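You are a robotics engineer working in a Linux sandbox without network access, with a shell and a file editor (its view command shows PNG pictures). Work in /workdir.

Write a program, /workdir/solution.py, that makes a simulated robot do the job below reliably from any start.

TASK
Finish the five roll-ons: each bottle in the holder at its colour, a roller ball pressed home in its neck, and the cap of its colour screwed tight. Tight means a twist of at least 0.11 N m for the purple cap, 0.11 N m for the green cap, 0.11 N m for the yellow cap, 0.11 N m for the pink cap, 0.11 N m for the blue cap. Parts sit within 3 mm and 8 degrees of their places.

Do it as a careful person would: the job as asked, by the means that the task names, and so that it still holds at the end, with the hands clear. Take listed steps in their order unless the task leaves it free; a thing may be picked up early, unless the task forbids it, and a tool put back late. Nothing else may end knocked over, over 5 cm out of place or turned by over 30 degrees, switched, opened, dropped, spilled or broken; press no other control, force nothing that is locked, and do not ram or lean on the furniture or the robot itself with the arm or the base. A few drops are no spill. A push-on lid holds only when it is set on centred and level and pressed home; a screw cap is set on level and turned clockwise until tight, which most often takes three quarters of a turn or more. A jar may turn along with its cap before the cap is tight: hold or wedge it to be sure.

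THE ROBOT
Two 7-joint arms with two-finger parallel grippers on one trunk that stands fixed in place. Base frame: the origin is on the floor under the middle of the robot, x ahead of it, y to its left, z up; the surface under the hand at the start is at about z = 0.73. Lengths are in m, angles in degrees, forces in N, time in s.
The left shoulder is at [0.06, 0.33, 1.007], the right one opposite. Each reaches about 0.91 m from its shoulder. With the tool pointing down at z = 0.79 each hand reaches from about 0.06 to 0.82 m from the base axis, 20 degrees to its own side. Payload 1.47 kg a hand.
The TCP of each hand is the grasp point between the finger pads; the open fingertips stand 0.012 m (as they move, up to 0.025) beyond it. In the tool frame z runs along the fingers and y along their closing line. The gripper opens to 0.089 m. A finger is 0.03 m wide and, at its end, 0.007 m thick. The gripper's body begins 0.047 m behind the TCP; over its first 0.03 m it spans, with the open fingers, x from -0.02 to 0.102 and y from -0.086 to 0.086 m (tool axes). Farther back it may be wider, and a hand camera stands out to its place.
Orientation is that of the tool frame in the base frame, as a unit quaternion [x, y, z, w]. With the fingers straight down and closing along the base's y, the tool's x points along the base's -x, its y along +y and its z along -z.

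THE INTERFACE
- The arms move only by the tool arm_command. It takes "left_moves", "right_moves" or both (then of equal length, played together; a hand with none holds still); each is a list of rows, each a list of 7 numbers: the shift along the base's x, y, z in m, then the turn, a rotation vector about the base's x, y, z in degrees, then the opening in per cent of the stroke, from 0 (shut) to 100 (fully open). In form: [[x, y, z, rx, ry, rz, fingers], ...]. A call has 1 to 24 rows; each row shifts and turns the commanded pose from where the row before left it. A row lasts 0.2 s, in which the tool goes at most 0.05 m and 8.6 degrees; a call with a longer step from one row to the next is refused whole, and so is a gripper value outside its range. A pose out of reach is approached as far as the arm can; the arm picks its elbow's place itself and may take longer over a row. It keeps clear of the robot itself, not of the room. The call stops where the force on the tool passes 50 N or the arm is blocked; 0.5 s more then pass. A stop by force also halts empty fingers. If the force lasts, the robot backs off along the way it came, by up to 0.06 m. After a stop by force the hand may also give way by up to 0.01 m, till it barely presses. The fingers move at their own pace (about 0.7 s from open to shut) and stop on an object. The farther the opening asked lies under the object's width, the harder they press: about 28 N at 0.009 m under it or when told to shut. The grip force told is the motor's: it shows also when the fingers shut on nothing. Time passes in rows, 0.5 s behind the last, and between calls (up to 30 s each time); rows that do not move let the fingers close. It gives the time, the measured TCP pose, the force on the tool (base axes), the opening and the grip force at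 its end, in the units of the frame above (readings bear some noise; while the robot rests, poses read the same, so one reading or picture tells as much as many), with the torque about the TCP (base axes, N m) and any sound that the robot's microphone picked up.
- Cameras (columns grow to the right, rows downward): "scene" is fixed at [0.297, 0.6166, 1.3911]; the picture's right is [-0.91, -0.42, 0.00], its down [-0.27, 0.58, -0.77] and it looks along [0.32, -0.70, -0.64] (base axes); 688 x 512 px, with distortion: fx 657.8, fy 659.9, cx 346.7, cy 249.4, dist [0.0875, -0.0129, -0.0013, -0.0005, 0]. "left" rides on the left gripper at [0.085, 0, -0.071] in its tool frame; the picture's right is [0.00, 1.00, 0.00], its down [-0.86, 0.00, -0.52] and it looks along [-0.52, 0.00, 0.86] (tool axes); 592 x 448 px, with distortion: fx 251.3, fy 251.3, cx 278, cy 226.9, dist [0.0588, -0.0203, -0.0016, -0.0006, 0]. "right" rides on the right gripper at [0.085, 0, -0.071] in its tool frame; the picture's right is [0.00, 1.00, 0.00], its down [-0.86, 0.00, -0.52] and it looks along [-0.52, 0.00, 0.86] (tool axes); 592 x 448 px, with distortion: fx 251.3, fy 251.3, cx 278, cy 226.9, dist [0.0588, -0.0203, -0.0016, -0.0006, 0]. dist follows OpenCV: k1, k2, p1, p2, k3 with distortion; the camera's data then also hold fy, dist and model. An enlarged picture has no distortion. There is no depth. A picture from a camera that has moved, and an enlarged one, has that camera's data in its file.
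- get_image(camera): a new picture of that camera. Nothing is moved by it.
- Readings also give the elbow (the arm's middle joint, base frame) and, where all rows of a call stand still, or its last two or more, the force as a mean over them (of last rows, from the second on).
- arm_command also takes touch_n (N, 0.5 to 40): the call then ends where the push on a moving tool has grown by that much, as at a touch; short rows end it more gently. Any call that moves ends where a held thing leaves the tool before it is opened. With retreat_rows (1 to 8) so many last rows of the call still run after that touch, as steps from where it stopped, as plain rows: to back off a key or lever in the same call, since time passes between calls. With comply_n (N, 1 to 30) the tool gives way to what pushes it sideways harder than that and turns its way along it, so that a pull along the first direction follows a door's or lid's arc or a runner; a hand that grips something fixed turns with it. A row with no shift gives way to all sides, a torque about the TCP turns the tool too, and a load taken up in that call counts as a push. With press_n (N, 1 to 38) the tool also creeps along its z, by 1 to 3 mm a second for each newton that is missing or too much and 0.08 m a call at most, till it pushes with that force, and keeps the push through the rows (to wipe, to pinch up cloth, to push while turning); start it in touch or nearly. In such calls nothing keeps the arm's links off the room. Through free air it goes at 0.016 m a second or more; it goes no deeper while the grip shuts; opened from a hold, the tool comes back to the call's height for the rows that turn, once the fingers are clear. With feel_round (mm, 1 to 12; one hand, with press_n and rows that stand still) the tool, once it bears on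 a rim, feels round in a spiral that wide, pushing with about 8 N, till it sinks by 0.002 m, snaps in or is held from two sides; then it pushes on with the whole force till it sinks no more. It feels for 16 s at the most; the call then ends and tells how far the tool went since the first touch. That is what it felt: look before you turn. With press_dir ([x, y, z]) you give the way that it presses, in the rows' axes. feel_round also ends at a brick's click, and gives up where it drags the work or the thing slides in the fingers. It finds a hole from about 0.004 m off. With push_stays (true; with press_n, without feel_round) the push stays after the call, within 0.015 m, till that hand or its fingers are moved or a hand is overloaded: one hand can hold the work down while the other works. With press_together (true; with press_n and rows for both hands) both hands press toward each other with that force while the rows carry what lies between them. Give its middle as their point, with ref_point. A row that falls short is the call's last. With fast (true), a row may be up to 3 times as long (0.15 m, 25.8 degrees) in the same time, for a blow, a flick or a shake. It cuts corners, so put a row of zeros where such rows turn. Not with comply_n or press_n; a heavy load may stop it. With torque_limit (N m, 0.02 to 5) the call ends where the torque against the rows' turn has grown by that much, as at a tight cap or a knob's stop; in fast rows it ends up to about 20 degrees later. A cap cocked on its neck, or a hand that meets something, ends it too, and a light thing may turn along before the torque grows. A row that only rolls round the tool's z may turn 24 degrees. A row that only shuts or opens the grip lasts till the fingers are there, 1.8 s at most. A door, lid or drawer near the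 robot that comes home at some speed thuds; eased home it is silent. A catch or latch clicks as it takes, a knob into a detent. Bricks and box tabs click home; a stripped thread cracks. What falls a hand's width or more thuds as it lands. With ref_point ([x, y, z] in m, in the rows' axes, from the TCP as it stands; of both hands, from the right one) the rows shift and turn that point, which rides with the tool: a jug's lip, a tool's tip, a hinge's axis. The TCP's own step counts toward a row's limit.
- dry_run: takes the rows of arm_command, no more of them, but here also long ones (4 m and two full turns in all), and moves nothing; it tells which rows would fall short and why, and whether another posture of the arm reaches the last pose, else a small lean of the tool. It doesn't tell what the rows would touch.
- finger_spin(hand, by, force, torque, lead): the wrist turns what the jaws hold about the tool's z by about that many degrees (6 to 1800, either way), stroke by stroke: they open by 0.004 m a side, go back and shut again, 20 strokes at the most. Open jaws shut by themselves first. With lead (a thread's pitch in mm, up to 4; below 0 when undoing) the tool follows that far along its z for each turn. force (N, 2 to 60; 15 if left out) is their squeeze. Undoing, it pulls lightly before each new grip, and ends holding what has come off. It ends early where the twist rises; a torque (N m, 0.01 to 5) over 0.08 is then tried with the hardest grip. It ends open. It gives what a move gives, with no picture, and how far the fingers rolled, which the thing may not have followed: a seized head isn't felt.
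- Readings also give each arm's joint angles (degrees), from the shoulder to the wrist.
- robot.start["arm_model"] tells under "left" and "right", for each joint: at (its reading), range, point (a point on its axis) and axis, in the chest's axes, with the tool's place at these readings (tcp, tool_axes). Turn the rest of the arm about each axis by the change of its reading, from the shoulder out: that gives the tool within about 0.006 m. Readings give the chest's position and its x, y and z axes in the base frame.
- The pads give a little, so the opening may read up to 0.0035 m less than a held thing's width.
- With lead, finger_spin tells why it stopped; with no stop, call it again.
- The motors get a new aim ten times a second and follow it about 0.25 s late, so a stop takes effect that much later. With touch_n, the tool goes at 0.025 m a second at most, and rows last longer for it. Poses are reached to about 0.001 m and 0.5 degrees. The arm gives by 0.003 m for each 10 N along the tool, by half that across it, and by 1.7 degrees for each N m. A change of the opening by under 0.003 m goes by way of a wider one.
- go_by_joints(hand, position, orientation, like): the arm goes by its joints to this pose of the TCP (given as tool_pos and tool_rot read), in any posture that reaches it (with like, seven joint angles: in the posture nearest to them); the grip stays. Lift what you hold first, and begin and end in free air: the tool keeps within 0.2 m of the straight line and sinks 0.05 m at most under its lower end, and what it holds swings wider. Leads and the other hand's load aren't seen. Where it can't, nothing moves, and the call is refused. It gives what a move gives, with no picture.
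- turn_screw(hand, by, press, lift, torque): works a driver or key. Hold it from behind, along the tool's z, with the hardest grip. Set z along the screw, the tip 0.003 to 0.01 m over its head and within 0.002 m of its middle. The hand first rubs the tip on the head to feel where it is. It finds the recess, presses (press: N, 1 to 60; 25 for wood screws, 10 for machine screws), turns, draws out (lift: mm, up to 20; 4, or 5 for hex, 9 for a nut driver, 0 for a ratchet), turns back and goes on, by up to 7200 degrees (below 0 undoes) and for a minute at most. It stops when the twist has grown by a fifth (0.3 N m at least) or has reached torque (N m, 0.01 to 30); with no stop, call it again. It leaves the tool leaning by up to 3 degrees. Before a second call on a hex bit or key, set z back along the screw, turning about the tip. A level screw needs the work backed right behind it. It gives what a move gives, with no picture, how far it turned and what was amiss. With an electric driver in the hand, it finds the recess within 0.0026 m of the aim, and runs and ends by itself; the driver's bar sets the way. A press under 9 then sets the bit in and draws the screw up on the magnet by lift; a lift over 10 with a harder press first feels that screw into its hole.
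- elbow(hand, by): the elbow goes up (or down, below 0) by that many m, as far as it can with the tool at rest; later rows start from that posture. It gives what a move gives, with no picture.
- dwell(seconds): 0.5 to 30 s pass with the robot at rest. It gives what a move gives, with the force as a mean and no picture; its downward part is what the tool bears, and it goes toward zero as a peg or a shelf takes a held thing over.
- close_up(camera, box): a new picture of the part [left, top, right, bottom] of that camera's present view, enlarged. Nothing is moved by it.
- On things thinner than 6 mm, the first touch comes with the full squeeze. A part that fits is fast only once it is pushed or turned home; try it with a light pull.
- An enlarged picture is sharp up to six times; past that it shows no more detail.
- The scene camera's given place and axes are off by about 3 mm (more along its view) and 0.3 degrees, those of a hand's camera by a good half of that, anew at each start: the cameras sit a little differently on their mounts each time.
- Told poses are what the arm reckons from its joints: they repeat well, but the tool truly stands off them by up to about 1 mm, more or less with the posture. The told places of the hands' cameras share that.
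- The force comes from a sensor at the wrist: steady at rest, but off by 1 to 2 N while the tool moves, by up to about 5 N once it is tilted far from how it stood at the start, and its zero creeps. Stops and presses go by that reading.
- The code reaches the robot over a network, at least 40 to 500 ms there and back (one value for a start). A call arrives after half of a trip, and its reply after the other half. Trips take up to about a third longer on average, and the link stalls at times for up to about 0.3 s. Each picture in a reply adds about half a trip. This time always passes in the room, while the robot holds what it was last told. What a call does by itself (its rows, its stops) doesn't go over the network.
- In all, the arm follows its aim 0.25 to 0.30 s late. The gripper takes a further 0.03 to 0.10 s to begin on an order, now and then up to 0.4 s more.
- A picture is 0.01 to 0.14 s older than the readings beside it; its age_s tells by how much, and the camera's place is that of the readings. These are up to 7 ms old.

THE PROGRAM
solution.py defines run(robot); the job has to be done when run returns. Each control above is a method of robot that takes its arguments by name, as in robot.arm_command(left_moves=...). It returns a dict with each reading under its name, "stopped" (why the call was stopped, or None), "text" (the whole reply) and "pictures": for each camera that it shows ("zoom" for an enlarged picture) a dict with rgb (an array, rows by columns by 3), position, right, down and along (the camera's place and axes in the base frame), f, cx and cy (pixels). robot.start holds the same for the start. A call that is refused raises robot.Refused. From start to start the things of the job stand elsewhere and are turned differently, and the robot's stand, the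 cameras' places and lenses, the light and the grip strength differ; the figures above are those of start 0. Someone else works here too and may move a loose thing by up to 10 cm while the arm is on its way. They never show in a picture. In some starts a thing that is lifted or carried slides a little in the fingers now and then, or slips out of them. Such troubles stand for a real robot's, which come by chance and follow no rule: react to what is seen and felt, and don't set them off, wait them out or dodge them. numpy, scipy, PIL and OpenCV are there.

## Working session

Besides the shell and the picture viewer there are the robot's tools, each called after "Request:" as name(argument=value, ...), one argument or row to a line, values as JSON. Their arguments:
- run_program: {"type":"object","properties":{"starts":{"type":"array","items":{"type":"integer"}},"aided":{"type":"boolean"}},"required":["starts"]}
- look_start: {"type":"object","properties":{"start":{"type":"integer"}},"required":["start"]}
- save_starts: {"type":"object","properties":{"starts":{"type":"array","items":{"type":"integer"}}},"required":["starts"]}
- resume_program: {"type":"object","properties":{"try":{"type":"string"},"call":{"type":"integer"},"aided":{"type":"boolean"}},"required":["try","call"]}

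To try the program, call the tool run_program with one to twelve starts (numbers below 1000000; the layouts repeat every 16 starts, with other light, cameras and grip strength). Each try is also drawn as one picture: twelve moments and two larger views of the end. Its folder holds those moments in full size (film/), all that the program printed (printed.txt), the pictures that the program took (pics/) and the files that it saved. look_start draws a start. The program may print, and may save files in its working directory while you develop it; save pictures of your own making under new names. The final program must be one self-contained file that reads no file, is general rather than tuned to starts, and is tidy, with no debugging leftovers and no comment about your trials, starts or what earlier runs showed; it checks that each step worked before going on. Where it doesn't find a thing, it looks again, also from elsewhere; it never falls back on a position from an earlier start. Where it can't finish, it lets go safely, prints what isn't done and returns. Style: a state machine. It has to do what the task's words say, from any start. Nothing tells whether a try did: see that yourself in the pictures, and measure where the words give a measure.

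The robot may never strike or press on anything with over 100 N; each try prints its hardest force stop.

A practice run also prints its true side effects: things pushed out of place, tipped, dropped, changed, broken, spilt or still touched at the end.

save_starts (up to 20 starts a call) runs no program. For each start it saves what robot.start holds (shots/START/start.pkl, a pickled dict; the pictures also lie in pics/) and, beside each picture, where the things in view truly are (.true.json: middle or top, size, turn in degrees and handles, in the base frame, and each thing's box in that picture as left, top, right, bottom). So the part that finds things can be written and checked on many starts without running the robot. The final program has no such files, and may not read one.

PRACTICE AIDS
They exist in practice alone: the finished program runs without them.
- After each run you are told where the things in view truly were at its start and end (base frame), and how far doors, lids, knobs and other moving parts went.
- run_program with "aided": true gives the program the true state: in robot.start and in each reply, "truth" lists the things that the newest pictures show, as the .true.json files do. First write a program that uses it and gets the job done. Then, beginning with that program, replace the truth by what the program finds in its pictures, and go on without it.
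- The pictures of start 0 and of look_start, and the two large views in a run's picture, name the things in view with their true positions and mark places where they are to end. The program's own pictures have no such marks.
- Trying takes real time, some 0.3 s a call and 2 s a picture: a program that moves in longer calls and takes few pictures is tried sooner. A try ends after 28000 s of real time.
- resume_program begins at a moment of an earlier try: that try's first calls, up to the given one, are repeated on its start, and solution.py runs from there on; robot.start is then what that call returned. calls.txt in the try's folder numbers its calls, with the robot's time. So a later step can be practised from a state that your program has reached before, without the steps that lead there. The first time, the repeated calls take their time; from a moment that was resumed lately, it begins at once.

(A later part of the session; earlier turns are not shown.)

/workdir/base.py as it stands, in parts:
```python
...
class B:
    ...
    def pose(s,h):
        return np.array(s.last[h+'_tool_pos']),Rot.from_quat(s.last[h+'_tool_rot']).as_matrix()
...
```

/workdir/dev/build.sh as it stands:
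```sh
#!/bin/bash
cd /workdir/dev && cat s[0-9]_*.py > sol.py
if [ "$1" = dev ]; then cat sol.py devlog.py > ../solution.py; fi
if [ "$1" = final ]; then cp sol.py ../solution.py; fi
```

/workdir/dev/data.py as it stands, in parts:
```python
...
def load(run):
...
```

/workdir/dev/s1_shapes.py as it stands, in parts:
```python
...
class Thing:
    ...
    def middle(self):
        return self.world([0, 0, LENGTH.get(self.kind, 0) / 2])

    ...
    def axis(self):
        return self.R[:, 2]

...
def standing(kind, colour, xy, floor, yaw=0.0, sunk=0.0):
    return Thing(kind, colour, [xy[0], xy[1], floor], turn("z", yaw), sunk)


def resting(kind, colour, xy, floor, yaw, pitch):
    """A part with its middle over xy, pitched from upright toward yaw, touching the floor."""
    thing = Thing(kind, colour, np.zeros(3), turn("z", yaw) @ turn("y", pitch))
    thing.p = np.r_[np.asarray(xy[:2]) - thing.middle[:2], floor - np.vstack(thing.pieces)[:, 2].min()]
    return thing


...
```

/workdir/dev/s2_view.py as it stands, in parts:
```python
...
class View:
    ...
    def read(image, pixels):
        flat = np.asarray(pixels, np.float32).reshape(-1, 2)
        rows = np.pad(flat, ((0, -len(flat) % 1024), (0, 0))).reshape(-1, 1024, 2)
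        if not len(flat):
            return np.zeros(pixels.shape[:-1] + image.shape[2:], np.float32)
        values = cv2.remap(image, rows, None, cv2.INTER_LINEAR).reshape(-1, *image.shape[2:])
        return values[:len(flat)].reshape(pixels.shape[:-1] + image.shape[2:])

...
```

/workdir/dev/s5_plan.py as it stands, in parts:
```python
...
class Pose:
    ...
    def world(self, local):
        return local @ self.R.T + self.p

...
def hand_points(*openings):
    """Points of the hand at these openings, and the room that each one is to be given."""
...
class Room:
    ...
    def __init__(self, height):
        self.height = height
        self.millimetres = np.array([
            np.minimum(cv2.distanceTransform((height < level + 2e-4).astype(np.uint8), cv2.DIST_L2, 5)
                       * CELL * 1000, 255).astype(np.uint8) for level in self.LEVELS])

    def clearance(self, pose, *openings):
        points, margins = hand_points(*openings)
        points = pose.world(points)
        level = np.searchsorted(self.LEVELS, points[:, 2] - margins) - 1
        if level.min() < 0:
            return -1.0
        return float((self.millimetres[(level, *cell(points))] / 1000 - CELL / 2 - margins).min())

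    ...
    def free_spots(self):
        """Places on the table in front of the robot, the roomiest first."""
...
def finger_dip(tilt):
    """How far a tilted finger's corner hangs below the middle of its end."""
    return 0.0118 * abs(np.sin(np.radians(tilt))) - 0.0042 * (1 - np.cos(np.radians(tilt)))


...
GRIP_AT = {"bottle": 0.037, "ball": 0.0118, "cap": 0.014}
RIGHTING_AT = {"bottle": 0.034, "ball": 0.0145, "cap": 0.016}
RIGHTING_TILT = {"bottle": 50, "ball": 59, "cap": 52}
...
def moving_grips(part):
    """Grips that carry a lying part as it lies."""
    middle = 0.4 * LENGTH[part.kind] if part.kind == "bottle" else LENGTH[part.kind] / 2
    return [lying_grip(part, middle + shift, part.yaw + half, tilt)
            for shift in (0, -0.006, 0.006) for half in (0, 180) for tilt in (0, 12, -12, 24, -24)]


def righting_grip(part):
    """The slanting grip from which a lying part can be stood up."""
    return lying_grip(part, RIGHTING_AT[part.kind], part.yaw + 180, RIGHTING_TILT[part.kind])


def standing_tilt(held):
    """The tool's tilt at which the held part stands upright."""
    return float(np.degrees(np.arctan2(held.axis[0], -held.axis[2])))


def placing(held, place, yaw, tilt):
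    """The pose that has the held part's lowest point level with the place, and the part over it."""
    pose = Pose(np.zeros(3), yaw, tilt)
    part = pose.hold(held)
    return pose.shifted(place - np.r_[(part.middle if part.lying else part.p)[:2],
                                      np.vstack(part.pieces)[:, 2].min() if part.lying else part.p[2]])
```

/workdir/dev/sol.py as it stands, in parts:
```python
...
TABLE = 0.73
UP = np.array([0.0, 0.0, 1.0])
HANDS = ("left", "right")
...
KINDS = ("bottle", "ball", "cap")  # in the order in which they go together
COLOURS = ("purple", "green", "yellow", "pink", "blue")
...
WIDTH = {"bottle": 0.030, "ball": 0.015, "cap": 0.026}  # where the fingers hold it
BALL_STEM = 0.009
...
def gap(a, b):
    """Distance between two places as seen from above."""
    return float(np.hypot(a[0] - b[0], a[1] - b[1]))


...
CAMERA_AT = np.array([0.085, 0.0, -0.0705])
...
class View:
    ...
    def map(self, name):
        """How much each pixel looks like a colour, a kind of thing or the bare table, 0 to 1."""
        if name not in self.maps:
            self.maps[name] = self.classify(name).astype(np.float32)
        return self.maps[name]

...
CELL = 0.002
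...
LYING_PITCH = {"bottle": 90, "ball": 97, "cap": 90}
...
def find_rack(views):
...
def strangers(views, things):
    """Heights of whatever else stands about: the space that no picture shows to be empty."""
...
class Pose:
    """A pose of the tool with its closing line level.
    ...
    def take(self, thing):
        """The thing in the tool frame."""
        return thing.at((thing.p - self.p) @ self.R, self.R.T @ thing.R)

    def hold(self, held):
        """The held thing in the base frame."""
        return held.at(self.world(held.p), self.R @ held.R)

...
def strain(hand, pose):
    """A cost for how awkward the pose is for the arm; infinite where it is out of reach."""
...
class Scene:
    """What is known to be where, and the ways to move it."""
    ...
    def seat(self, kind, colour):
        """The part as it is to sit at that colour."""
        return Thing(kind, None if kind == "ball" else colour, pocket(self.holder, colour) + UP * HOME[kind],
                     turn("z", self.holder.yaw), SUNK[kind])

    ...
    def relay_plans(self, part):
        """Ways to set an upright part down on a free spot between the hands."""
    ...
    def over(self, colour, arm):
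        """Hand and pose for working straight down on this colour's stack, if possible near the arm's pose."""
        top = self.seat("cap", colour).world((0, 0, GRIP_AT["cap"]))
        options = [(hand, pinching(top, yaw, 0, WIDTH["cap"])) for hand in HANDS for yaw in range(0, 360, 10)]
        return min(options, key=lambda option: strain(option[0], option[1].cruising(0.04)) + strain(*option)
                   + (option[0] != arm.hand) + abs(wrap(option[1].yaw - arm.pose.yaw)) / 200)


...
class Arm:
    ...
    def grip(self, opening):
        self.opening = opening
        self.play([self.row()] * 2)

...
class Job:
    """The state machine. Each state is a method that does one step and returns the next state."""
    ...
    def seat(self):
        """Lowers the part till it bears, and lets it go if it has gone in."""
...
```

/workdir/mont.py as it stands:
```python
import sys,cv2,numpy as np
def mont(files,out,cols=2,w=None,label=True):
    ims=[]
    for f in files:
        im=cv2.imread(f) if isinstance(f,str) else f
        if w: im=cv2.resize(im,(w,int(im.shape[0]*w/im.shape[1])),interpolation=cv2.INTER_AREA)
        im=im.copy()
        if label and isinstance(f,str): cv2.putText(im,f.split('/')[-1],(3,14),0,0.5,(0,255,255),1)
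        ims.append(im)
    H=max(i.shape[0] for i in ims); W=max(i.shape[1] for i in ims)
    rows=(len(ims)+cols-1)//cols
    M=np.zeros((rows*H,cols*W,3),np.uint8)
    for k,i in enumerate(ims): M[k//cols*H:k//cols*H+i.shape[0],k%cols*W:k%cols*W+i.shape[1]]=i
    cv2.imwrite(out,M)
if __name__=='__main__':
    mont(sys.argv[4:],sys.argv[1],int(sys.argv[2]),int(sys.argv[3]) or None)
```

```bash
cd /workdir; cat > tmp/p1.py <<'E'
import sys,time,json,glob; sys.path.insert(0,'/workdir/dev')
from data import *
def truth(s):
    T={}
    for f in glob.glob(f'shots/{s}/pics/*.true.json'):
        for t in json.load(open(f))['things']: T[(t['name'],tuple(t['centre']))]=t
    return list(T.values())
def scene(s):
    sc=Scene()
    for t in truth(s):
        n=t['name'].split(); c=t['centre']
        if n[1]=='holder': sc.holder=standing('holder',list(COLOURS),c,TABLE,t['yaw'])
        elif t['tilt']>20: sc.loose.append(resting(n[1],None,c,TABLE,t['yaw'],97))
        else:
            sunk=BALL_STEM*(n[1]=='ball' and c[2]>0.747)
            sc.loose.append(standing(n[1],None if n[1]=='ball' else n[0],c,TABLE+(0.007 if sunk else 0),t['yaw'],sunk))
    if s in (0,1,4,6,10,11):
        V=load(f'008_start{s}'); S=[v for v in V if v.tag=='survey']; sc.rack=find_rack(S)
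        sc.strangers=strangers(S,sc.fixtures+sc.loose)
    return sc
for s in map(int,sys.argv[1:]):
    sc=scene(s); out=[]; t0=time.time(); hand='left'
    for k in range(22):
        level=min(sc.filled.values())
        if level==3: break
        colours=[c for c in COLOURS if sc.filled[c]==level]
        parts=[p for p in sc.loose if p.kind==KINDS[level]]
        plans=sc.plans(parts,colours)
        if not plans:
            nb=[o for o in sc.loose if any(gap(o.middle,p.middle)<0.07 for p in parts)]
            plans=[pl for p in nb if p.upright for pl in sc.relay_plans(p)]
        if not plans: out.append('STUCK '+str([(str(p),p.middle.round(2)) for p in parts])); break
        pl=min(plans,key=lambda p:p.cost+0.5*(p.hand!=hand)); hand=pl.hand
        out.append(f"{pl.part.kind[:3]}{pl.hand[0].upper()}{pl.cost:.1f}/t{pl.grip.tilt:.0f}"+('' if pl.opening>WIDTH[pl.part.kind]+.01 else 'n')+('' if pl.colour else f'>{pl.release.p[:2].round(2)}y{pl.release.yaw:.0f}t{pl.release.tilt:.0f}'))
        sc.loose.remove(pl.part)
        if pl.colour: sc.filled[pl.colour]+=1
        else:
            h=pl.grip.take(pl.part); h.sunk=0; p=pl.release.hold(h); sc.loose.append(resting(p.kind,p.colour,p.middle,TABLE,p.yaw,LYING_PITCH[p.kind] if p.lying else 0))
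    class A: hand='left'; pose=Pose(np.zeros(3),0,0)
    ov=[(lambda o:round(strain(*o),1))(sc.over(c,A)) for c in COLOURS]
    print(s,f'{time.time()-t0:.0f}s',' '.join(out),[float(x) for x in ov],flush=True)
E
(python3 tmp/p1.py 0 1 2 3 4 5 6 7 > tmp/o1.txt 2>&1 &  python3 tmp/p1.py 8 9 10 11 12 13 14 15 > tmp/o2.txt 2>&1; wait); cat tmp/o1.txt tmp/o2.txt
```

```text
/workdir/dev/sol.py:786: RuntimeWarning: overflow encountered in multiply
  np.minimum(cv2.distanceTransform((height < level + 2e-4).astype(np.uint8), cv2.DIST_L2, 5)
0 8s botL0.1/t0 botL0.1/t0 botL0.6/t8 botL1.1/t16 botL1.2/t16 balL1.5/t24 balR1.2/t16 balR0.8/t16 balR1.7/t31 STUCK [('roller ball', array([0.73, 0.15, 0.74]))] [0.0, 0.0, 0.0, 0.0, 0.0]
1 8s botL0.1/t0 botL0.1/t0 botL0.3/t0 botL0.6/t0 botL1.8/t16 balL0.8/t8 balL0.8/t8 balL0.9/t16 balL1.2/t24 STUCK [('roller ball', array([0.73, 0.18, 0.74]))] [0.0, 0.0, 0.0, 0.0, 0.0]
2 13s botL0.1/t0 botL0.2/t0 botL0.3/t0 botL0.3/t0 botL0.5/t8 balL0.0/t0 balL0.0/t0 balL0.4/t8 balR0.0/t0 balR0.4/t8 capR0.0/t0 capR0.0/t0 capR0.0/t0 capR0.0/t0 capR0.2/t0 [0.0, 0.0, 0.0, 0.0, 0.0]
3 13s botL0.1/t0 botL0.1/t0 botL0.2/t0 botL0.2/t0 botL0.3/t0 balL0.0/t0 balL0.0/t0 balR0.0/t0 balR0.5/t8 balR0.7/t8 capR0.0/t0 capR0.0/t0 capR0.0/t0 capR0.0/t0 capR0.4/t8 [0.0, 0.0, 0.0, 0.0, 0.0]
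4 10s botL0.0/t0 botL0.0/t0 botL0.0/t0 botL0.1/t0 botL0.1/t0 balL0.4/t8 balR0.0/t0 balR0.9/t16 balR0.9/t16 balR2.7/t31 capR0.0/t0 capR0.0/t0 capR0.0/t0 capR0.1/t0 capR0.5/t8 [0.0, 0.0, 0.0, 0.0, 0.0]
5 11s botL0.1/t0 botL0.2/t0 botL0.2/t0 botL0.3/t0 botL0.5/t0 balL0.0/t0 balL0.0/t0 balL0.4/t8 balR0.0/t0 balR0.0/t0 capR0.0/t0 capR0.0/t0 capR0.0/t0 capR0.0/t0 capR0.0/t0 [0.0, 0.0, 0.0, 0.0, 0.0]
6 10s botL0.0/t0 botL0.0/t0 botL0.1/t0 botL0.7/t0 botL1.6/t16 balL0.4/t8 balR0.5/t8 balR0.9/t16 balR1.7/t31 balR3.5/t37 capR0.0/t0 capR0.0/t0 capR0.0/t0 capR0.4/t8 capR0.8/t8 [0.0, 0.0, 0.0, 0.0, 0.0]
7 11s botL0.1/t0 botL0.2/t0 botL0.3/t0 botL0.4/t0 botL1.3/t16 balL0.3/t0 balL0.4/t8 balL0.8/t16 balR0.4/t8 balR0.8/t16 capR0.0/t0 capR0.0/t0 capR0.0/t0 capR0.0/t0 capR0.0/t0 [0.0, 0.0, 0.0, 0.0, 0.0]
/workdir/dev/sol.py:786: RuntimeWarning: overflow encountered in multiply
  np.minimum(cv2.distanceTransform((height < level + 2e-4).astype(np.uint8), cv2.DIST_L2, 5)
8 14s botL0.1/t0 botL0.1/t0 botL0.7/t0 botL0.4/t0 botL0.8/t8 balL0.0/t0 balL0.4/t8 balR0.0/t0 balR0.8/t16 balR1.4/t24 capR0.0/t0 capR0.0/t0 capR0.0/t0 capR0.4/t8 capR0.4/t8 [0.0, 0.0, 0.0, 0.0, 0.0]
9 13s botL0.0/t0 botL0.0/t0 botL0.1/t0 botL0.2/t0 botL0.2/t0 balL0.0/t0 balL0.4/t8 balL0.8/t16 balR0.4/t8 balR0.4/t8 capR0.0/t0 capR0.0/t0 capR0.0/t0 capR0.0/t0 capR0.0/t0 [0.0, 0.0, 0.0, 0.0, 0.0]
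10 8s botL0.1/t0 botL0.1/t0 botL0.2/t0 botL0.2/t0 botL2.5/t24 balL0.0/t0 balR0.0/t0 balR0.0/t0 balL0.8/t16 STUCK [('roller ball', array([0.67, 0.11, 0.74]))] [0.0, 0.0, 0.0, 0.0, 0.0]
11 7s botL0.0/t0 botL0.1/t0 botL0.2/t0 botL0.4/t0 botL0.5/t0 balL0.0/t0 balL0.1/t0 balL0.1/t0 balL0.0/t0 capR20.9/t16>[ 0.63 -0.19]y0t16 STUCK [('roller ball', array([0.59, 0.01, 0.74]))] [0.0, 0.0, 0.0, 0.0, 0.0]
12 11s botL0.1/t0 botL0.4/t0 botL0.6/t0 botL0.4/t0 botL0.7/t0 balL0.0/t0 balL0.2/t0 balL0.8/t16 balR0.4/t8 balR0.8/t16 capR0.0/t0 capR0.0/t0 capR0.0/t0 capR0.2/t0 capR0.3/t0 [0.0, 0.0, 0.0, 0.0, 0.1]
13 11s botL0.0/t0 botL0.1/t0 botL0.3/t0 botL0.5/t0 botL0.7/t0 balL0.4/t8 balL0.6/t8 balL0.8/t16 balL1.2/t16 balL0.4/t8 capL0.0/t0 capL0.4/t8 capR0.0/t0 capR0.4/t8 capR0.8/t8 [0.0, 0.0, 0.0, 0.0, 0.0]
14 11s botL0.1/t0 botL0.2/t0 botL0.2/t0 botL0.2/t0 botL0.3/t0 balL0.2/t0 balL0.0/t0 balL0.4/t8 balL0.8/t16 balR0.8/t16 capR0.0/t0 capR0.0/t0 capR0.0/t0 capR0.0/t0 capR0.4/t8 [0.0, 0.0, 0.0, 0.0, 0.0]
15 11s botL0.2/t0 botL0.6/t8 botL0.7/t8 botL1.2/t16 botL1.5/t16 balL0.4/t8 balL0.8/t16 balR0.7/t8 balR0.4/t8 balL1.3/t24 capL0.0/t0 capR0.0/t0 capR0.0/t0 capR0.4/t8 capR0.9/t16 [0.0, 0.0, 0.0, 0.0, 0.0]
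```

```bash
cd /workdir; sed -i 's|            np.minimum(cv2.distanceTransform((height < level + 2e-4).astype(np.uint8), cv2.DIST_L2, 5)|XX|; ' dev/s5_plan.py; python3 - <<'E'
s=open('/workdir/dev/s5_plan.py').read()
a=s.index('        self.millimetres = np.array(['); b=s.index('    def clearance')
s=s[:a]+'''        free = (cv2.distanceTransform((height < level + 2e-4).astype(np.uint8), cv2.DIST_L2, 5)
                for level in self.LEVELS)
        self.millimetres = np.array([(np.minimum(cells, 100) * CELL * 1000).astype(np.uint8) for cells in free])

'''+s[b:]
s=s.replace("        self.height = height\n","")
open('/workdir/dev/s5_plan.py','w').write(s)
E
dev/build.sh; sed -i 's/^for s in map(int,sys.argv\[1:\]):/for s in (map(int,sys.argv[1:]) if __name__=="__main__" else ()):/' tmp/p1.py; cat > tmp/p2.py <<'E'
import sys; sys.path.insert(0,'/workdir/tmp')
from p1 import *
sc=scene(0); part=[p for p in sc.loose if p.lying][0]
sc.loose=[p for p in sc.loose if p.kind=='cap' or p is part]; sc.filled=dict.fromkeys(COLOURS,2)
room=sc.room(part); spots=room.free_spots(); print(np.round(spots,2))
g=righting_grip(part); held=g.take(part); print(g,standing_tilt(held))
def low(pose,w=0.015,o=0.03):
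    pts,m=hand_points(w,o); P=pose.world(pts); i=(P[:,2]-m).argmin(); return round(P[i,2]-m[i]-TABLE,4),pts[i].round(3)
print('righting low',low(g)); print('stand low',low(placing(held,spots[0],0,standing_tilt(held))))
for hand in HANDS:
    for tilt in (standing_tilt(held),59):
        print(hand,tilt,[ [round(float(strain(hand,placing(held,spots[0],y,tilt))),1),round(room.clearance(placing(held,spots[0],y,tilt),.015,.025),3)] for y in range(-180,180,30)])
for g in moving_grips(part)[:10]: print(round(g.yaw),g.tilt,strain('left',g),room.clearance(g,.015,.03),low(g))
E
python3 tmp/p2.py
```

```text
[[ 0.36 -0.14  0.73]
 [ 0.36 -0.07  0.73]
 [ 0.36  0.    0.73]
 [ 0.36  0.07  0.73]
 [ 0.36  0.14  0.73]
 [ 0.36  0.21  0.73]
 [ 0.36  0.28  0.73]
 [ 0.42  0.11  0.73]]
Pose(p=array([0.71370193, 0.15726097, 0.75300519]), yaw=332.0, tilt=59) -37.999999999999986
righting low (np.float64(-0.0025), array([-0.016, -0.014,  0.023]))
stand low (np.float64(0.0045), array([0.015, 0.008, 0.024]))
left -37.999999999999986 [[1.4, 0.117], [0.7, 0.113], [0.3, 0.098], [inf, 0.066], [inf, -0.007], [inf, 0.016], [0.2, 0.056], [0.6, 0.033], [1.2, 0.066], [inf, 0.118], [inf, 0.128], [inf, 0.124]]
left 59 [[inf, -1.0], [1.4, -1.0], [1.3, -1.0], [inf, -1.0], [inf, -1.0], [inf, -1.0], [1.4, -1.0], [1.4, -1.0], [inf, -1.0], [inf, -1.0], [inf, -1.0], [inf, -1.0]]
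right -37.999999999999986 [[inf, 0.117], [inf, 0.113], [inf, 0.098], [1.3, 0.066], [0.6, -0.007], [0.2, 0.016], [0.1, 0.056], [0.0, 0.033], [0.0, 0.066], [0.2, 0.118], [0.5, 0.128], [1.2, 0.124]]
right 59 [[inf, -1.0], [inf, -1.0], [inf, -1.0], [inf, -1.0], [inf, -1.0], [1.5, -1.0], [inf, -1.0], [inf, -1.0], [inf, -1.0], [1.5, -1.0], [1.5, -1.0], [inf, -1.0]]
152 0 inf 0.0325 (np.float64(0.0015), array([-0.012, -0.014,  0.025]))
152 12 inf 0.0305 (np.float64(0.0014), array([-0.013,  0.008,  0.025]))
152 -12 inf 0.033 (np.float64(0.0014), array([0.013, 0.008, 0.025]))
152 24 inf 0.025 (np.float64(0.0008), array([-0.013,  0.008,  0.025]))
152 -24 inf 0.012 (np.float64(0.0008), array([0.013, 0.008, 0.025]))
332 0 0.7584754450268943 0.0325 (np.float64(0.0015), array([-0.012, -0.014,  0.025]))
332 12 0.017690849447108997 0.0335 (np.float64(0.0014), array([-0.013,  0.008,  0.025]))
332 -12 inf 0.0010000000000000009 (np.float64(0.0014), array([0.013, 0.008, 0.025]))
332 24 0.05321306736715401 0.016 (np.float64(0.0008), array([-0.013,  0.008,  0.025]))
332 -24 inf -0.009000000000000001 (np.float64(0.0008), array([0.013, 0.008, 0.025]))
```

```bash
cd /workdir; sed -i 's/0.0118 \* abs(np.sin(np.radians(tilt))) - 0.0042/0.0118 * abs(np.sin(np.radians(tilt))) + 0.0042/; s/"ball": 0.0145, "cap": 0.016}/"ball": 0.013, "cap": 0.016}/' dev/s5_plan.py; dev/build.sh; (python3 tmp/p1.py 0 1 4 > tmp/o1.txt 2>&1 &  python3 tmp/p1.py 10 11 6 > tmp/o2.txt 2>&1; wait); cat tmp/o1.txt tmp/o2.txt
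cat > dev/devlog.py <<'E'


# ======================================================================= development only
import pickle, time, traceback, builtins
np.set_printoptions(precision=4, suppress=True, linewidth=200)
_D = dict(truth=None, t=0.0, n=0, log=None)


def LOG(*a):
    print(f"[{_D['n']:4d} {_D['t']:6.1f}]", *a, file=_D['log'], flush=True)


class Tape:
    def __init__(s, robot):
        s.r, s.start, s.Refused = robot, robot.start, robot.Refused
        s.f = open('tape.pkl', 'wb')
        s.dump('start', {}, robot.start)

    def dump(s, name, kw, o):
        d = dict(o)
        if d.get('pictures'):
            d['pictures'] = {k: {**v, 'rgb': cv2.imencode('.png', np.asarray(v['rgb']))[1]} for k, v in d['pictures'].items()}
        pickle.dump((name, kw, d), s.f); s.f.flush()
        if o.get('truth'): _D['truth'] = o['truth']
        _D['t'] = o.get('t', _D['t'])

    def __getattr__(s, name):
        def call(**kw):
            o = getattr(s.r, name)(**kw)
            _D['n'] += 1
            s.dump(name, kw, o)
            extra = [l for l in o['text'].split('\n') if l.startswith(('heard', 'fingers', 'strokes'))]
            if name == 'dry_run' and 'short' in o['text']: LOG('    dry', o['text'][:300].replace('\n', ' '))
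            if o.get('stopped') or extra or 'touch_n' in kw:
                h = kw.get('hand') or ('left' if 'left_moves' in kw else 'right')
                LOG('   ', name, kw.get('touch_n', ''), (o.get('stopped') or '')[:90], extra, o.get(h + '_tool_pos'), o.get(h + '_force'), o.get(h + '_grip_width'))
            return o
        return call


def VS(th):
    s = f"{th} {th.middle} yaw {th.yaw:.0f} tilt {np.degrees(np.arccos(np.clip(th.axis[2], -1, 1))):.1f} score {th.score:.2f}" if th.kind != 'holder' else f"holder {th.p} yaw {th.yaw:.1f} score {th.score:.2f}"
    if _D['truth']:
        name = 'bottle holder' if th.kind == 'holder' else str(th)
        c = th.middle + (UP * 0.016 if th.kind == 'holder' else 0)
        T = [t for t in _D['truth'] if t['name'] == name]
        if T:
            t = min(T, key=lambda t: np.linalg.norm(np.array(t['centre']) - c))
            s += f" | err {np.round((c - t['centre']) * 1000, 1)} true yaw {t['yaw']:.0f} tilt {t['tilt']}"
    return s


def _wrap(cls, name, after):
    f = getattr(cls, name)
    def g(self, *a, **k):
        r = f(self, *a, **k)
        after(self, r, *a)
        return r
    g.__name__ = name
    setattr(cls, name, g)


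def _state(name):
    f = getattr(Job, name)
    def g(self):
        if name != 'choose': LOG(name.upper(), self.colour, self.arm.hand)
        try:
            r = f(self)
        except Exception as e:
            LOG('  !!', type(e).__name__, e)
            raise
        if name == 'choose' and r == self.approach:
            p = self.plan
            LOG(f"PLAN {p.part} {p.hand} cost {p.cost:.1f} grip {p.grip.p} {p.grip.yaw:.0f}/{p.grip.tilt:.0f} open {p.opening} -> {p.colour} {p.release.p} {p.release.yaw:.0f}/{p.release.tilt:.0f}")
        return r
    g.__name__ = name
    setattr(Job, name, g)


for _n in 'survey choose approach grasp carry align seat set_down check press screw unscrew inspect recover finish'.split():
    _state(_n)
_wrap(Scene, 'survey', lambda s, r, *a: [LOG('    ', VS(t)) for t in [s.holder] + s.loose])
_wrap(Scene, 'refit', lambda s, r, *a: LOG('    refit', VS(r)))
_wrap(Scene, 'refit_holder', lambda s, r, *a: LOG('    ', VS(s.holder)))
_wrap(Scene, 'refit_seated', lambda s, r, *a: LOG('    seated', VS(r), 'off', np.round((r.p - s.seat(a[0], a[1]).p) * 1000, 1)))
_wrap(Arm, 'refit_held', lambda s, r, *a: LOG('    held', VS(s.load[0]), 'in hand', np.round(s.held.middle * 1000, 1), 'w', s.width))
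_wrap(Arm, 'calibrate', lambda s, r: LOG('    camera', s.hand, s.calibrated, np.round((s.camera_at - CAMERA_AT) * 1000, 1)))
_let_go = Job.let_go
def _lg(self):
    LOG('    let go', np.round((self.arm.pose.p - self.plan.release.p) * 1000, 1), 'w', self.arm.width)
    _let_go(self)
Job.let_go = _lg


def run(robot):
    _D['log'] = open('dev.txt', 'w')
    t0 = time.process_time()
    try:
        Job(Tape(robot)).run()
    except Exception:
        traceback.print_exc(); LOG(traceback.format_exc())
    LOG('END cpu', round(time.process_time() - t0))
E
dev/build.sh dev
```

```text
0 11s botL0.1/t0 botL0.1/t0 botL0.6/t8 botL1.1/t16 botL1.2/t16 balL1.5/t24 balR1.2/t16 balR0.8/t16 balR1.7/t31 balL21.4/t12>[ 0.36 -0.14]y15t12 balL16.3/t59>[0.38 0.13]y330t-38 balR0.0/t0 capR0.0/t0 capR0.0/t0 capR0.1/t0 capR0.5/t8 capR0.5/t8 [0.0, 0.0, 0.0, 0.0, 0.0]
1 12s botL0.1/t0 botL0.1/t0 botL0.3/t0 botL0.6/t0 botL1.8/t16 balL0.8/t8 balL0.8/t8 balL0.9/t16 balL1.2/t24 balL16.5/t59>[0.37 0.02]y315t-38 balL0.0/t0 capL0.0/t0 capL0.4/t8 capR0.0/t0 capR0.0/t0 capR0.4/t8 [0.0, 0.0, 0.0, 0.0, 0.0]
4 12s botL0.0/t0 botL0.0/t0 botL0.0/t0 botL0.1/t0 botL0.1/t0 balL0.4/t8 balR0.0/t0 balR0.9/t16 balR0.9/t16 balR2.7/t31 capR0.0/t0 capR0.0/t0 capR0.0/t0 capR0.1/t0 capR0.5/t8 [0.0, 0.0, 0.0, 0.0, 0.0]
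10 11s botL0.1/t0 botL0.1/t0 botL0.2/t0 botL0.2/t0 botL2.5/t24 balL0.0/t0 balR0.0/t0 balR0.0/t0 balL0.8/t16 balR16.6/t59>[0.38 0.16]y345t-38 balR0.0/t0 capR0.0/t0 capR0.0/t0 capR0.0/t0 capR0.1/t0 capR0.0/t0 [0.0, 0.0, 0.0, 0.0, 0.0]
11 12s botL0.0/t0 botL0.1/t0 botL0.2/t0 botL0.4/t0 botL0.5/t0 balL0.0/t0 balL0.1/t0 balL0.1/t0 balL0.0/t0 capR20.9/t16>[ 0.63 -0.19]y0t16 balR20.9/t0>[ 0.59 -0.31]y285t0 balR16.3/t59>[ 0.43 -0.24]y15t-38 balR0.0/t0 capR0.0/t0 capR0.0/t0 capR0.0/t0 capR0.4/t8 capL0.0/t0 [0.0, 0.0, 0.0, 0.0, 0.0]
6 11s botL0.0/t0 botL0.0/t0 botL0.1/t0 botL0.7/t0 botL1.6/t16 balL0.4/t8 balR0.5/t8 balR0.9/t16 balR1.7/t31 balR3.5/t37 capR0.0/t0 capR0.0/t0 capR0.0/t0 capR0.4/t8 capR0.8/t8 [0.0, 0.0, 0.0, 0.0, 0.0]
```

Request:
run_program(
  starts=[2,0,6],
  aided=true,
)

```text
start 2: the program ran to its end; ended at 738 s after 492 calls; force stops 0; side effects: cap blue is still touched; picture: runs/009_start2/film.png
truly, at the start (base frame, m): bottle holder middle [0.52, -0.069, 0.746], turned -86.0 degrees; purple bottle middle [0.52, 0.145, 0.766], turned 48.0 degrees; green bottle middle [0.588, 0.19, 0.766], turned -69.0 degrees; yellow bottle middle [0.547, 0.284, 0.766], turned -51.0 degrees; pink bottle middle [0.389, 0.003, 0.766], turned -110.0 degrees; blue bottle middle [0.594, 0.121, 0.766], turned -23.0 degrees; roller ball middle [0.649, 0.131, 0.743], turned -51.0 degrees; purple cap middle [0.564, -0.262, 0.747], turned 6.0 degrees; roller ball middle [0.67, -0.018, 0.75], turned 90.0 degrees; green cap middle [0.616, -0.195, 0.747], turned -2.0 degrees; roller ball middle [0.611, -0.02, 0.743], turned -2.0 degrees; yellow cap middle [0.373, -0.245, 0.747], turned -17.0 degrees; roller ball middle [0.67, -0.102, 0.75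], turned 90.0 degrees; pink cap middle [0.64, -0.362, 0.747], turned -118.0 degrees; roller ball middle [0.744, -0.157, 0.743], turned 72.0 degrees; blue cap middle [0.561, -0.328, 0.747], turned -141.0 degrees
truly, at the end (base frame, m): bottle holder middle [0.52, -0.069, 0.746], turned -86.0 degrees; purple bottle middle [0.513, 0.046, 0.778], turned 4.0 degrees; green bottle middle [0.517, -0.011, 0.778], turned -177.0 degrees; yellow bottle middle [0.521, -0.07, 0.778], turned -87.0 degrees; pink bottle middle [0.524, -0.127, 0.778], turned -176.0 degrees; blue bottle middle [0.528, -0.184, 0.778], turned 4.0 degrees; roller ball middle [0.524, -0.127, 0.818], turned -81.0 degrees; purple cap middle [0.564, -0.262, 0.747], turned 6.0 degrees; roller ball middle [0.513, 0.046, 0.818], turned 102.0 degrees; green cap middle [0.616, -0.195, 0.747], turned -2.0 degrees; roller ball middle [0.528, -0.184, 0.818], turned -1.0 degrees; yellow cap middle [0.521, -0.07, 0.818], turned -3.0 degrees; pink cap middle [0.64, -0.362, 0.747], turned -118.0 degrees; roller ball middle [0.517, -0.011, 0.818], turned 87.0 degrees; blue cap middle [0.391, 0.137, 0.876], turned -87.0 degrees; thumb nut middle [0.5, 0.367, 0.737], turned 90.0 degrees
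grasp: the left arm was stopped on its way: stopped in row 9 (left hand): the held thing left the tool; the commanded pose is now the measured one
seat: the blue cap does not go in
recover: the right arm does not get to its place
recover: the right arm does not get to its place
recover: the right arm does not get to its place
recover: the right arm does not get to its place
recover: the right arm does not get to its place
recover: the right arm does not get to its place
recover: the right arm does not get to its place
recover: the right arm does not get to its place
recover: the right arm does not get to its place
recover: the right arm does not get to its place
recover: the right arm does not get to its place
recover: the right arm does not get to its place
recover: the right arm does not get to its place
recover: the right arm does not get to its place
recover: the right arm does not get to its place
recover: the right arm does not get to its place
recover: the right arm does not get to its place
recover: the right arm does not get to its place
recover: the right arm does not get to its place
recover: the right arm does not get to its place
recover: the right arm does not get to its place
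recover: the right arm does not get to its place
recover: the right arm does not get to its place
recover: the right arm does not get to its place
recover: the right arm does not get to its place
recover: the right arm does not get to its place
recover: the right arm does not get to its place
recover: the right arm does not get to its place
recover: the right arm does not get to its place
recover: the right arm does not get to its place
recover: the right arm does not get to its place
recover: the right arm does not get to its place
recover: the right arm does not get to its place
recover: the right arm does not get to its place
recover: the right arm does not get to its place
recover: the right arm does not get to its place
recover: the right arm does not get to its place
finish: the right arm does not get to its place
Not done: the purple roll-on (cap, tightening).
Not done: the green roll-on (cap, tightening).
Not done: the pink roll-on (cap, tightening).
Not done: the blue roll-on (cap, tightening).
1 of 5 roll-ons are finished.

start 0: the program ran to its end; ended at 1151 s after 681 calls; force stops 0; side effects: cap yellow is still touched; picture: runs/009_start0/film.png
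truly, at the start (base frame, m): bottle holder middle [0.626, 0.008, 0.746], turned -84.0 degrees; purple bottle middle [0.512, 0.257, 0.766], turned 12.0 degrees; green bottle middle [0.76, 0.149, 0.766], turned -21.0 degrees; yellow bottle middle [0.611, 0.298, 0.766], turned 4.0 degrees; pink bottle middle [0.381, 0.098, 0.766], turned 137.0 degrees; blue bottle middle [0.721, 0.22, 0.766], turned 87.0 degrees; roller ball middle [0.733, 0.147, 0.738], turned 152.0 degrees; purple cap middle [0.625, -0.272, 0.747], turned 103.0 degrees; roller ball middle [0.791, 0.031, 0.743], turned -69.0 degrees; green cap middle [0.576, -0.205, 0.747], turned 19.0 degrees; roller ball middle [0.796, -0.026, 0.743], turned -120.0 degrees; yellow cap middle [0.537, -0.022, 0.747], turned 162.0 degrees; roller ball middle [0.736, -0.067, 0.75], turned 93.0 degrees; pink cap middle [0.648, -0.217, 0.747], turned 123.0 degrees; roller ball middle [0.738, -0.108, 0.75], turned 93.0 degrees; blue cap middle [0.461, -0.255, 0.747], turned 59.0 degrees
truly, at the end (base frame, m): bottle holder middle [0.626, 0.008, 0.746], turned -84.0 degrees; purple bottle middle [0.614, 0.123, 0.778], turned 6.0 degrees; green bottle middle [0.62, 0.065, 0.778], turned -84.0 degrees; yellow bottle middle [0.626, 0.007, 0.778], turned -84.0 degrees; pink bottle middle [0.632, -0.05, 0.778], turned 96.0 degrees; blue bottle middle [0.639, -0.107, 0.778], turned 6.0 degrees; roller ball middle [0.641, -0.107, 0.825], turned 168.0 degrees; purple cap middle [0.625, -0.272, 0.747], turned 103.0 degrees; roller ball middle [0.626, 0.007, 0.818], turned -85.0 degrees; green cap middle [0.576, -0.205, 0.747], turned 19.0 degrees; roller ball middle [0.614, 0.123, 0.818], turned -74.0 degrees; yellow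 cap middle [0.437, 0.138, 0.878], turned 169.0 degrees; roller ball middle [0.632, -0.051, 0.819], turned 110.0 degrees; pink cap middle [0.632, -0.05, 0.818], turned 137.0 degrees; roller ball middle [0.62, 0.065, 0.818], turned 109.0 degrees; blue cap middle [0.461, -0.255, 0.747], turned 59.0 degrees
check: the roller ball is not in its seat
choose: there is no way to take the roller ball
choose: there is no way to take the roller ball
approach: the roller ball is not where it was
choose: there is no way to take the roller ball
approach: the roller ball is not where it was
align: the right arm does not get to its place
recover: the right arm does not get to its place
recover: the right arm does not get to its place
recover: the right arm does not get to its place
recover: the right arm does not get to its place
recover: the right arm does not get to its place
recover: the right arm does not get to its place
recover: the right arm does not get to its place
recover: the right arm does not get to its place
recover: the right arm does not get to its place
recover: the right arm does not get to its place
recover: the right arm does not get to its place
recover: the right arm does not get to its place
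recover: the right arm does not get to its place
recover: the right arm does not get to its place
recover: the right arm does not get to its place
recover: the right arm does not get to its place
recover: the right arm does not get to its place
recover: the right arm does not get to its place
recover: the right arm does not get to its place
recover: the right arm does not get to its place
recover: the right arm does not get to its place
recover: the right arm does not get to its place
recover: the right arm does not get to its place
recover: the right arm does not get to its place
recover: the right arm does not get to its place
recover: the right arm does not get to its place
recover: the right arm does not get to its place
finish: the right arm does not get to its place
Not done: the purple roll-on (cap, tightening).
Not done: the green roll-on (cap, tightening).
Not done: the yellow roll-on (cap, tightening).
Not done: the blue roll-on (ball, cap, tightening).
1 of 5 roll-ons are finished.

start 6: the program ran to its end; ended at 1514 s after 900 calls; force stops 0; side effects: none; picture: runs/009_start6/film.png
truly, at the start (base frame, m): bottle holder middle [0.563, 0.023, 0.746], turned 60.0 degrees; purple bottle middle [0.539, 0.307, 0.766], turned 18.0 degrees; green bottle middle [0.781, 0.224, 0.766], turned 64.0 degrees; yellow bottle middle [0.683, 0.352, 0.766], turned -155.0 degrees; pink bottle middle [0.626, 0.284, 0.766], turned 148.0 degrees; blue bottle middle [0.682, 0.249, 0.766], turned 113.0 degrees; roller ball middle [0.827, 0.007, 0.743], turned 115.0 degrees; purple cap middle [0.757, -0.332, 0.747], turned -77.0 degrees; roller ball middle [0.706, -0.088, 0.743], turned -4.0 degrees; green cap middle [0.653, -0.233, 0.747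], turned 101.0 degrees; roller ball middle [0.702, 0.038, 0.743], turned -74.0 degrees; yellow cap middle [0.626, -0.163, 0.747], turned -70.0 degrees; roller ball middle [0.724, -0.053, 0.743], turned 177.0 degrees; pink cap middle [0.729, -0.266, 0.747], turned 75.0 degrees; roller ball middle [0.837, -0.094, 0.743], turned 60.0 degrees; blue cap middle [0.532, -0.215, 0.747], turned 72.0 degrees
truly, at the end (base frame, m): bottle holder middle [0.563, 0.023, 0.746], turned 60.0 degrees; purple bottle middle [0.509, 0.317, 0.766], turned 0.0 degrees; green bottle middle [0.536, -0.027, 0.778], turned -30.0 degrees; yellow bottle middle [0.564, 0.024, 0.778], turned 150.0 degrees; pink bottle middle [0.434, -0.32, 0.766], turned 90.0 degrees; blue bottle middle [0.621, 0.124, 0.778], turned 60.0 degrees; roller ball middle [0.827, 0.007, 0.743], turned 115.0 degrees; purple cap middle [0.757, -0.332, 0.747], turned -77.0 degrees; roller ball middle [0.536, -0.027, 0.818], turned -19.0 degrees; green cap middle [0.653, -0.233, 0.747], turned 101.0 degrees; yellow cap middle [0.564, 0.024, 0.818], turned -55.0 degrees; pink cap middle [0.729, -0.266, 0.747], turned 75.0 degrees; roller ball middle [0.576, -0.319, 0.743], turned 76.0 degrees; blue cap middle [0.621, 0.124, 0.818], turned 101.0 degrees; blue peg middle [0.44, -0.678, 0.754], turned 90.0 degrees; thumb nut middle [0.6, 0.475, 0.737], turned 90.0 degrees
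seat: the purple bottle does not go in
seat: the purple bottle does not go in
seat: the purple bottle does not go in
seat: the pink bottle does not go in
carry: the right arm does not get to its place
seat: the pink bottle does not go in
seat: the pink bottle does not go in
check: the roller ball is not in its seat
seat: the roller ball does not go in
seat: the roller ball does not go in
seat: the roller ball does not go in
Not done: the purple roll-on (bottle, ball, cap, tightening).
Not done: the green roll-on (ball, cap, tightening).
Not done: the pink roll-on (bottle, ball, cap, tightening).
2 of 5 roll-ons are finished.
```

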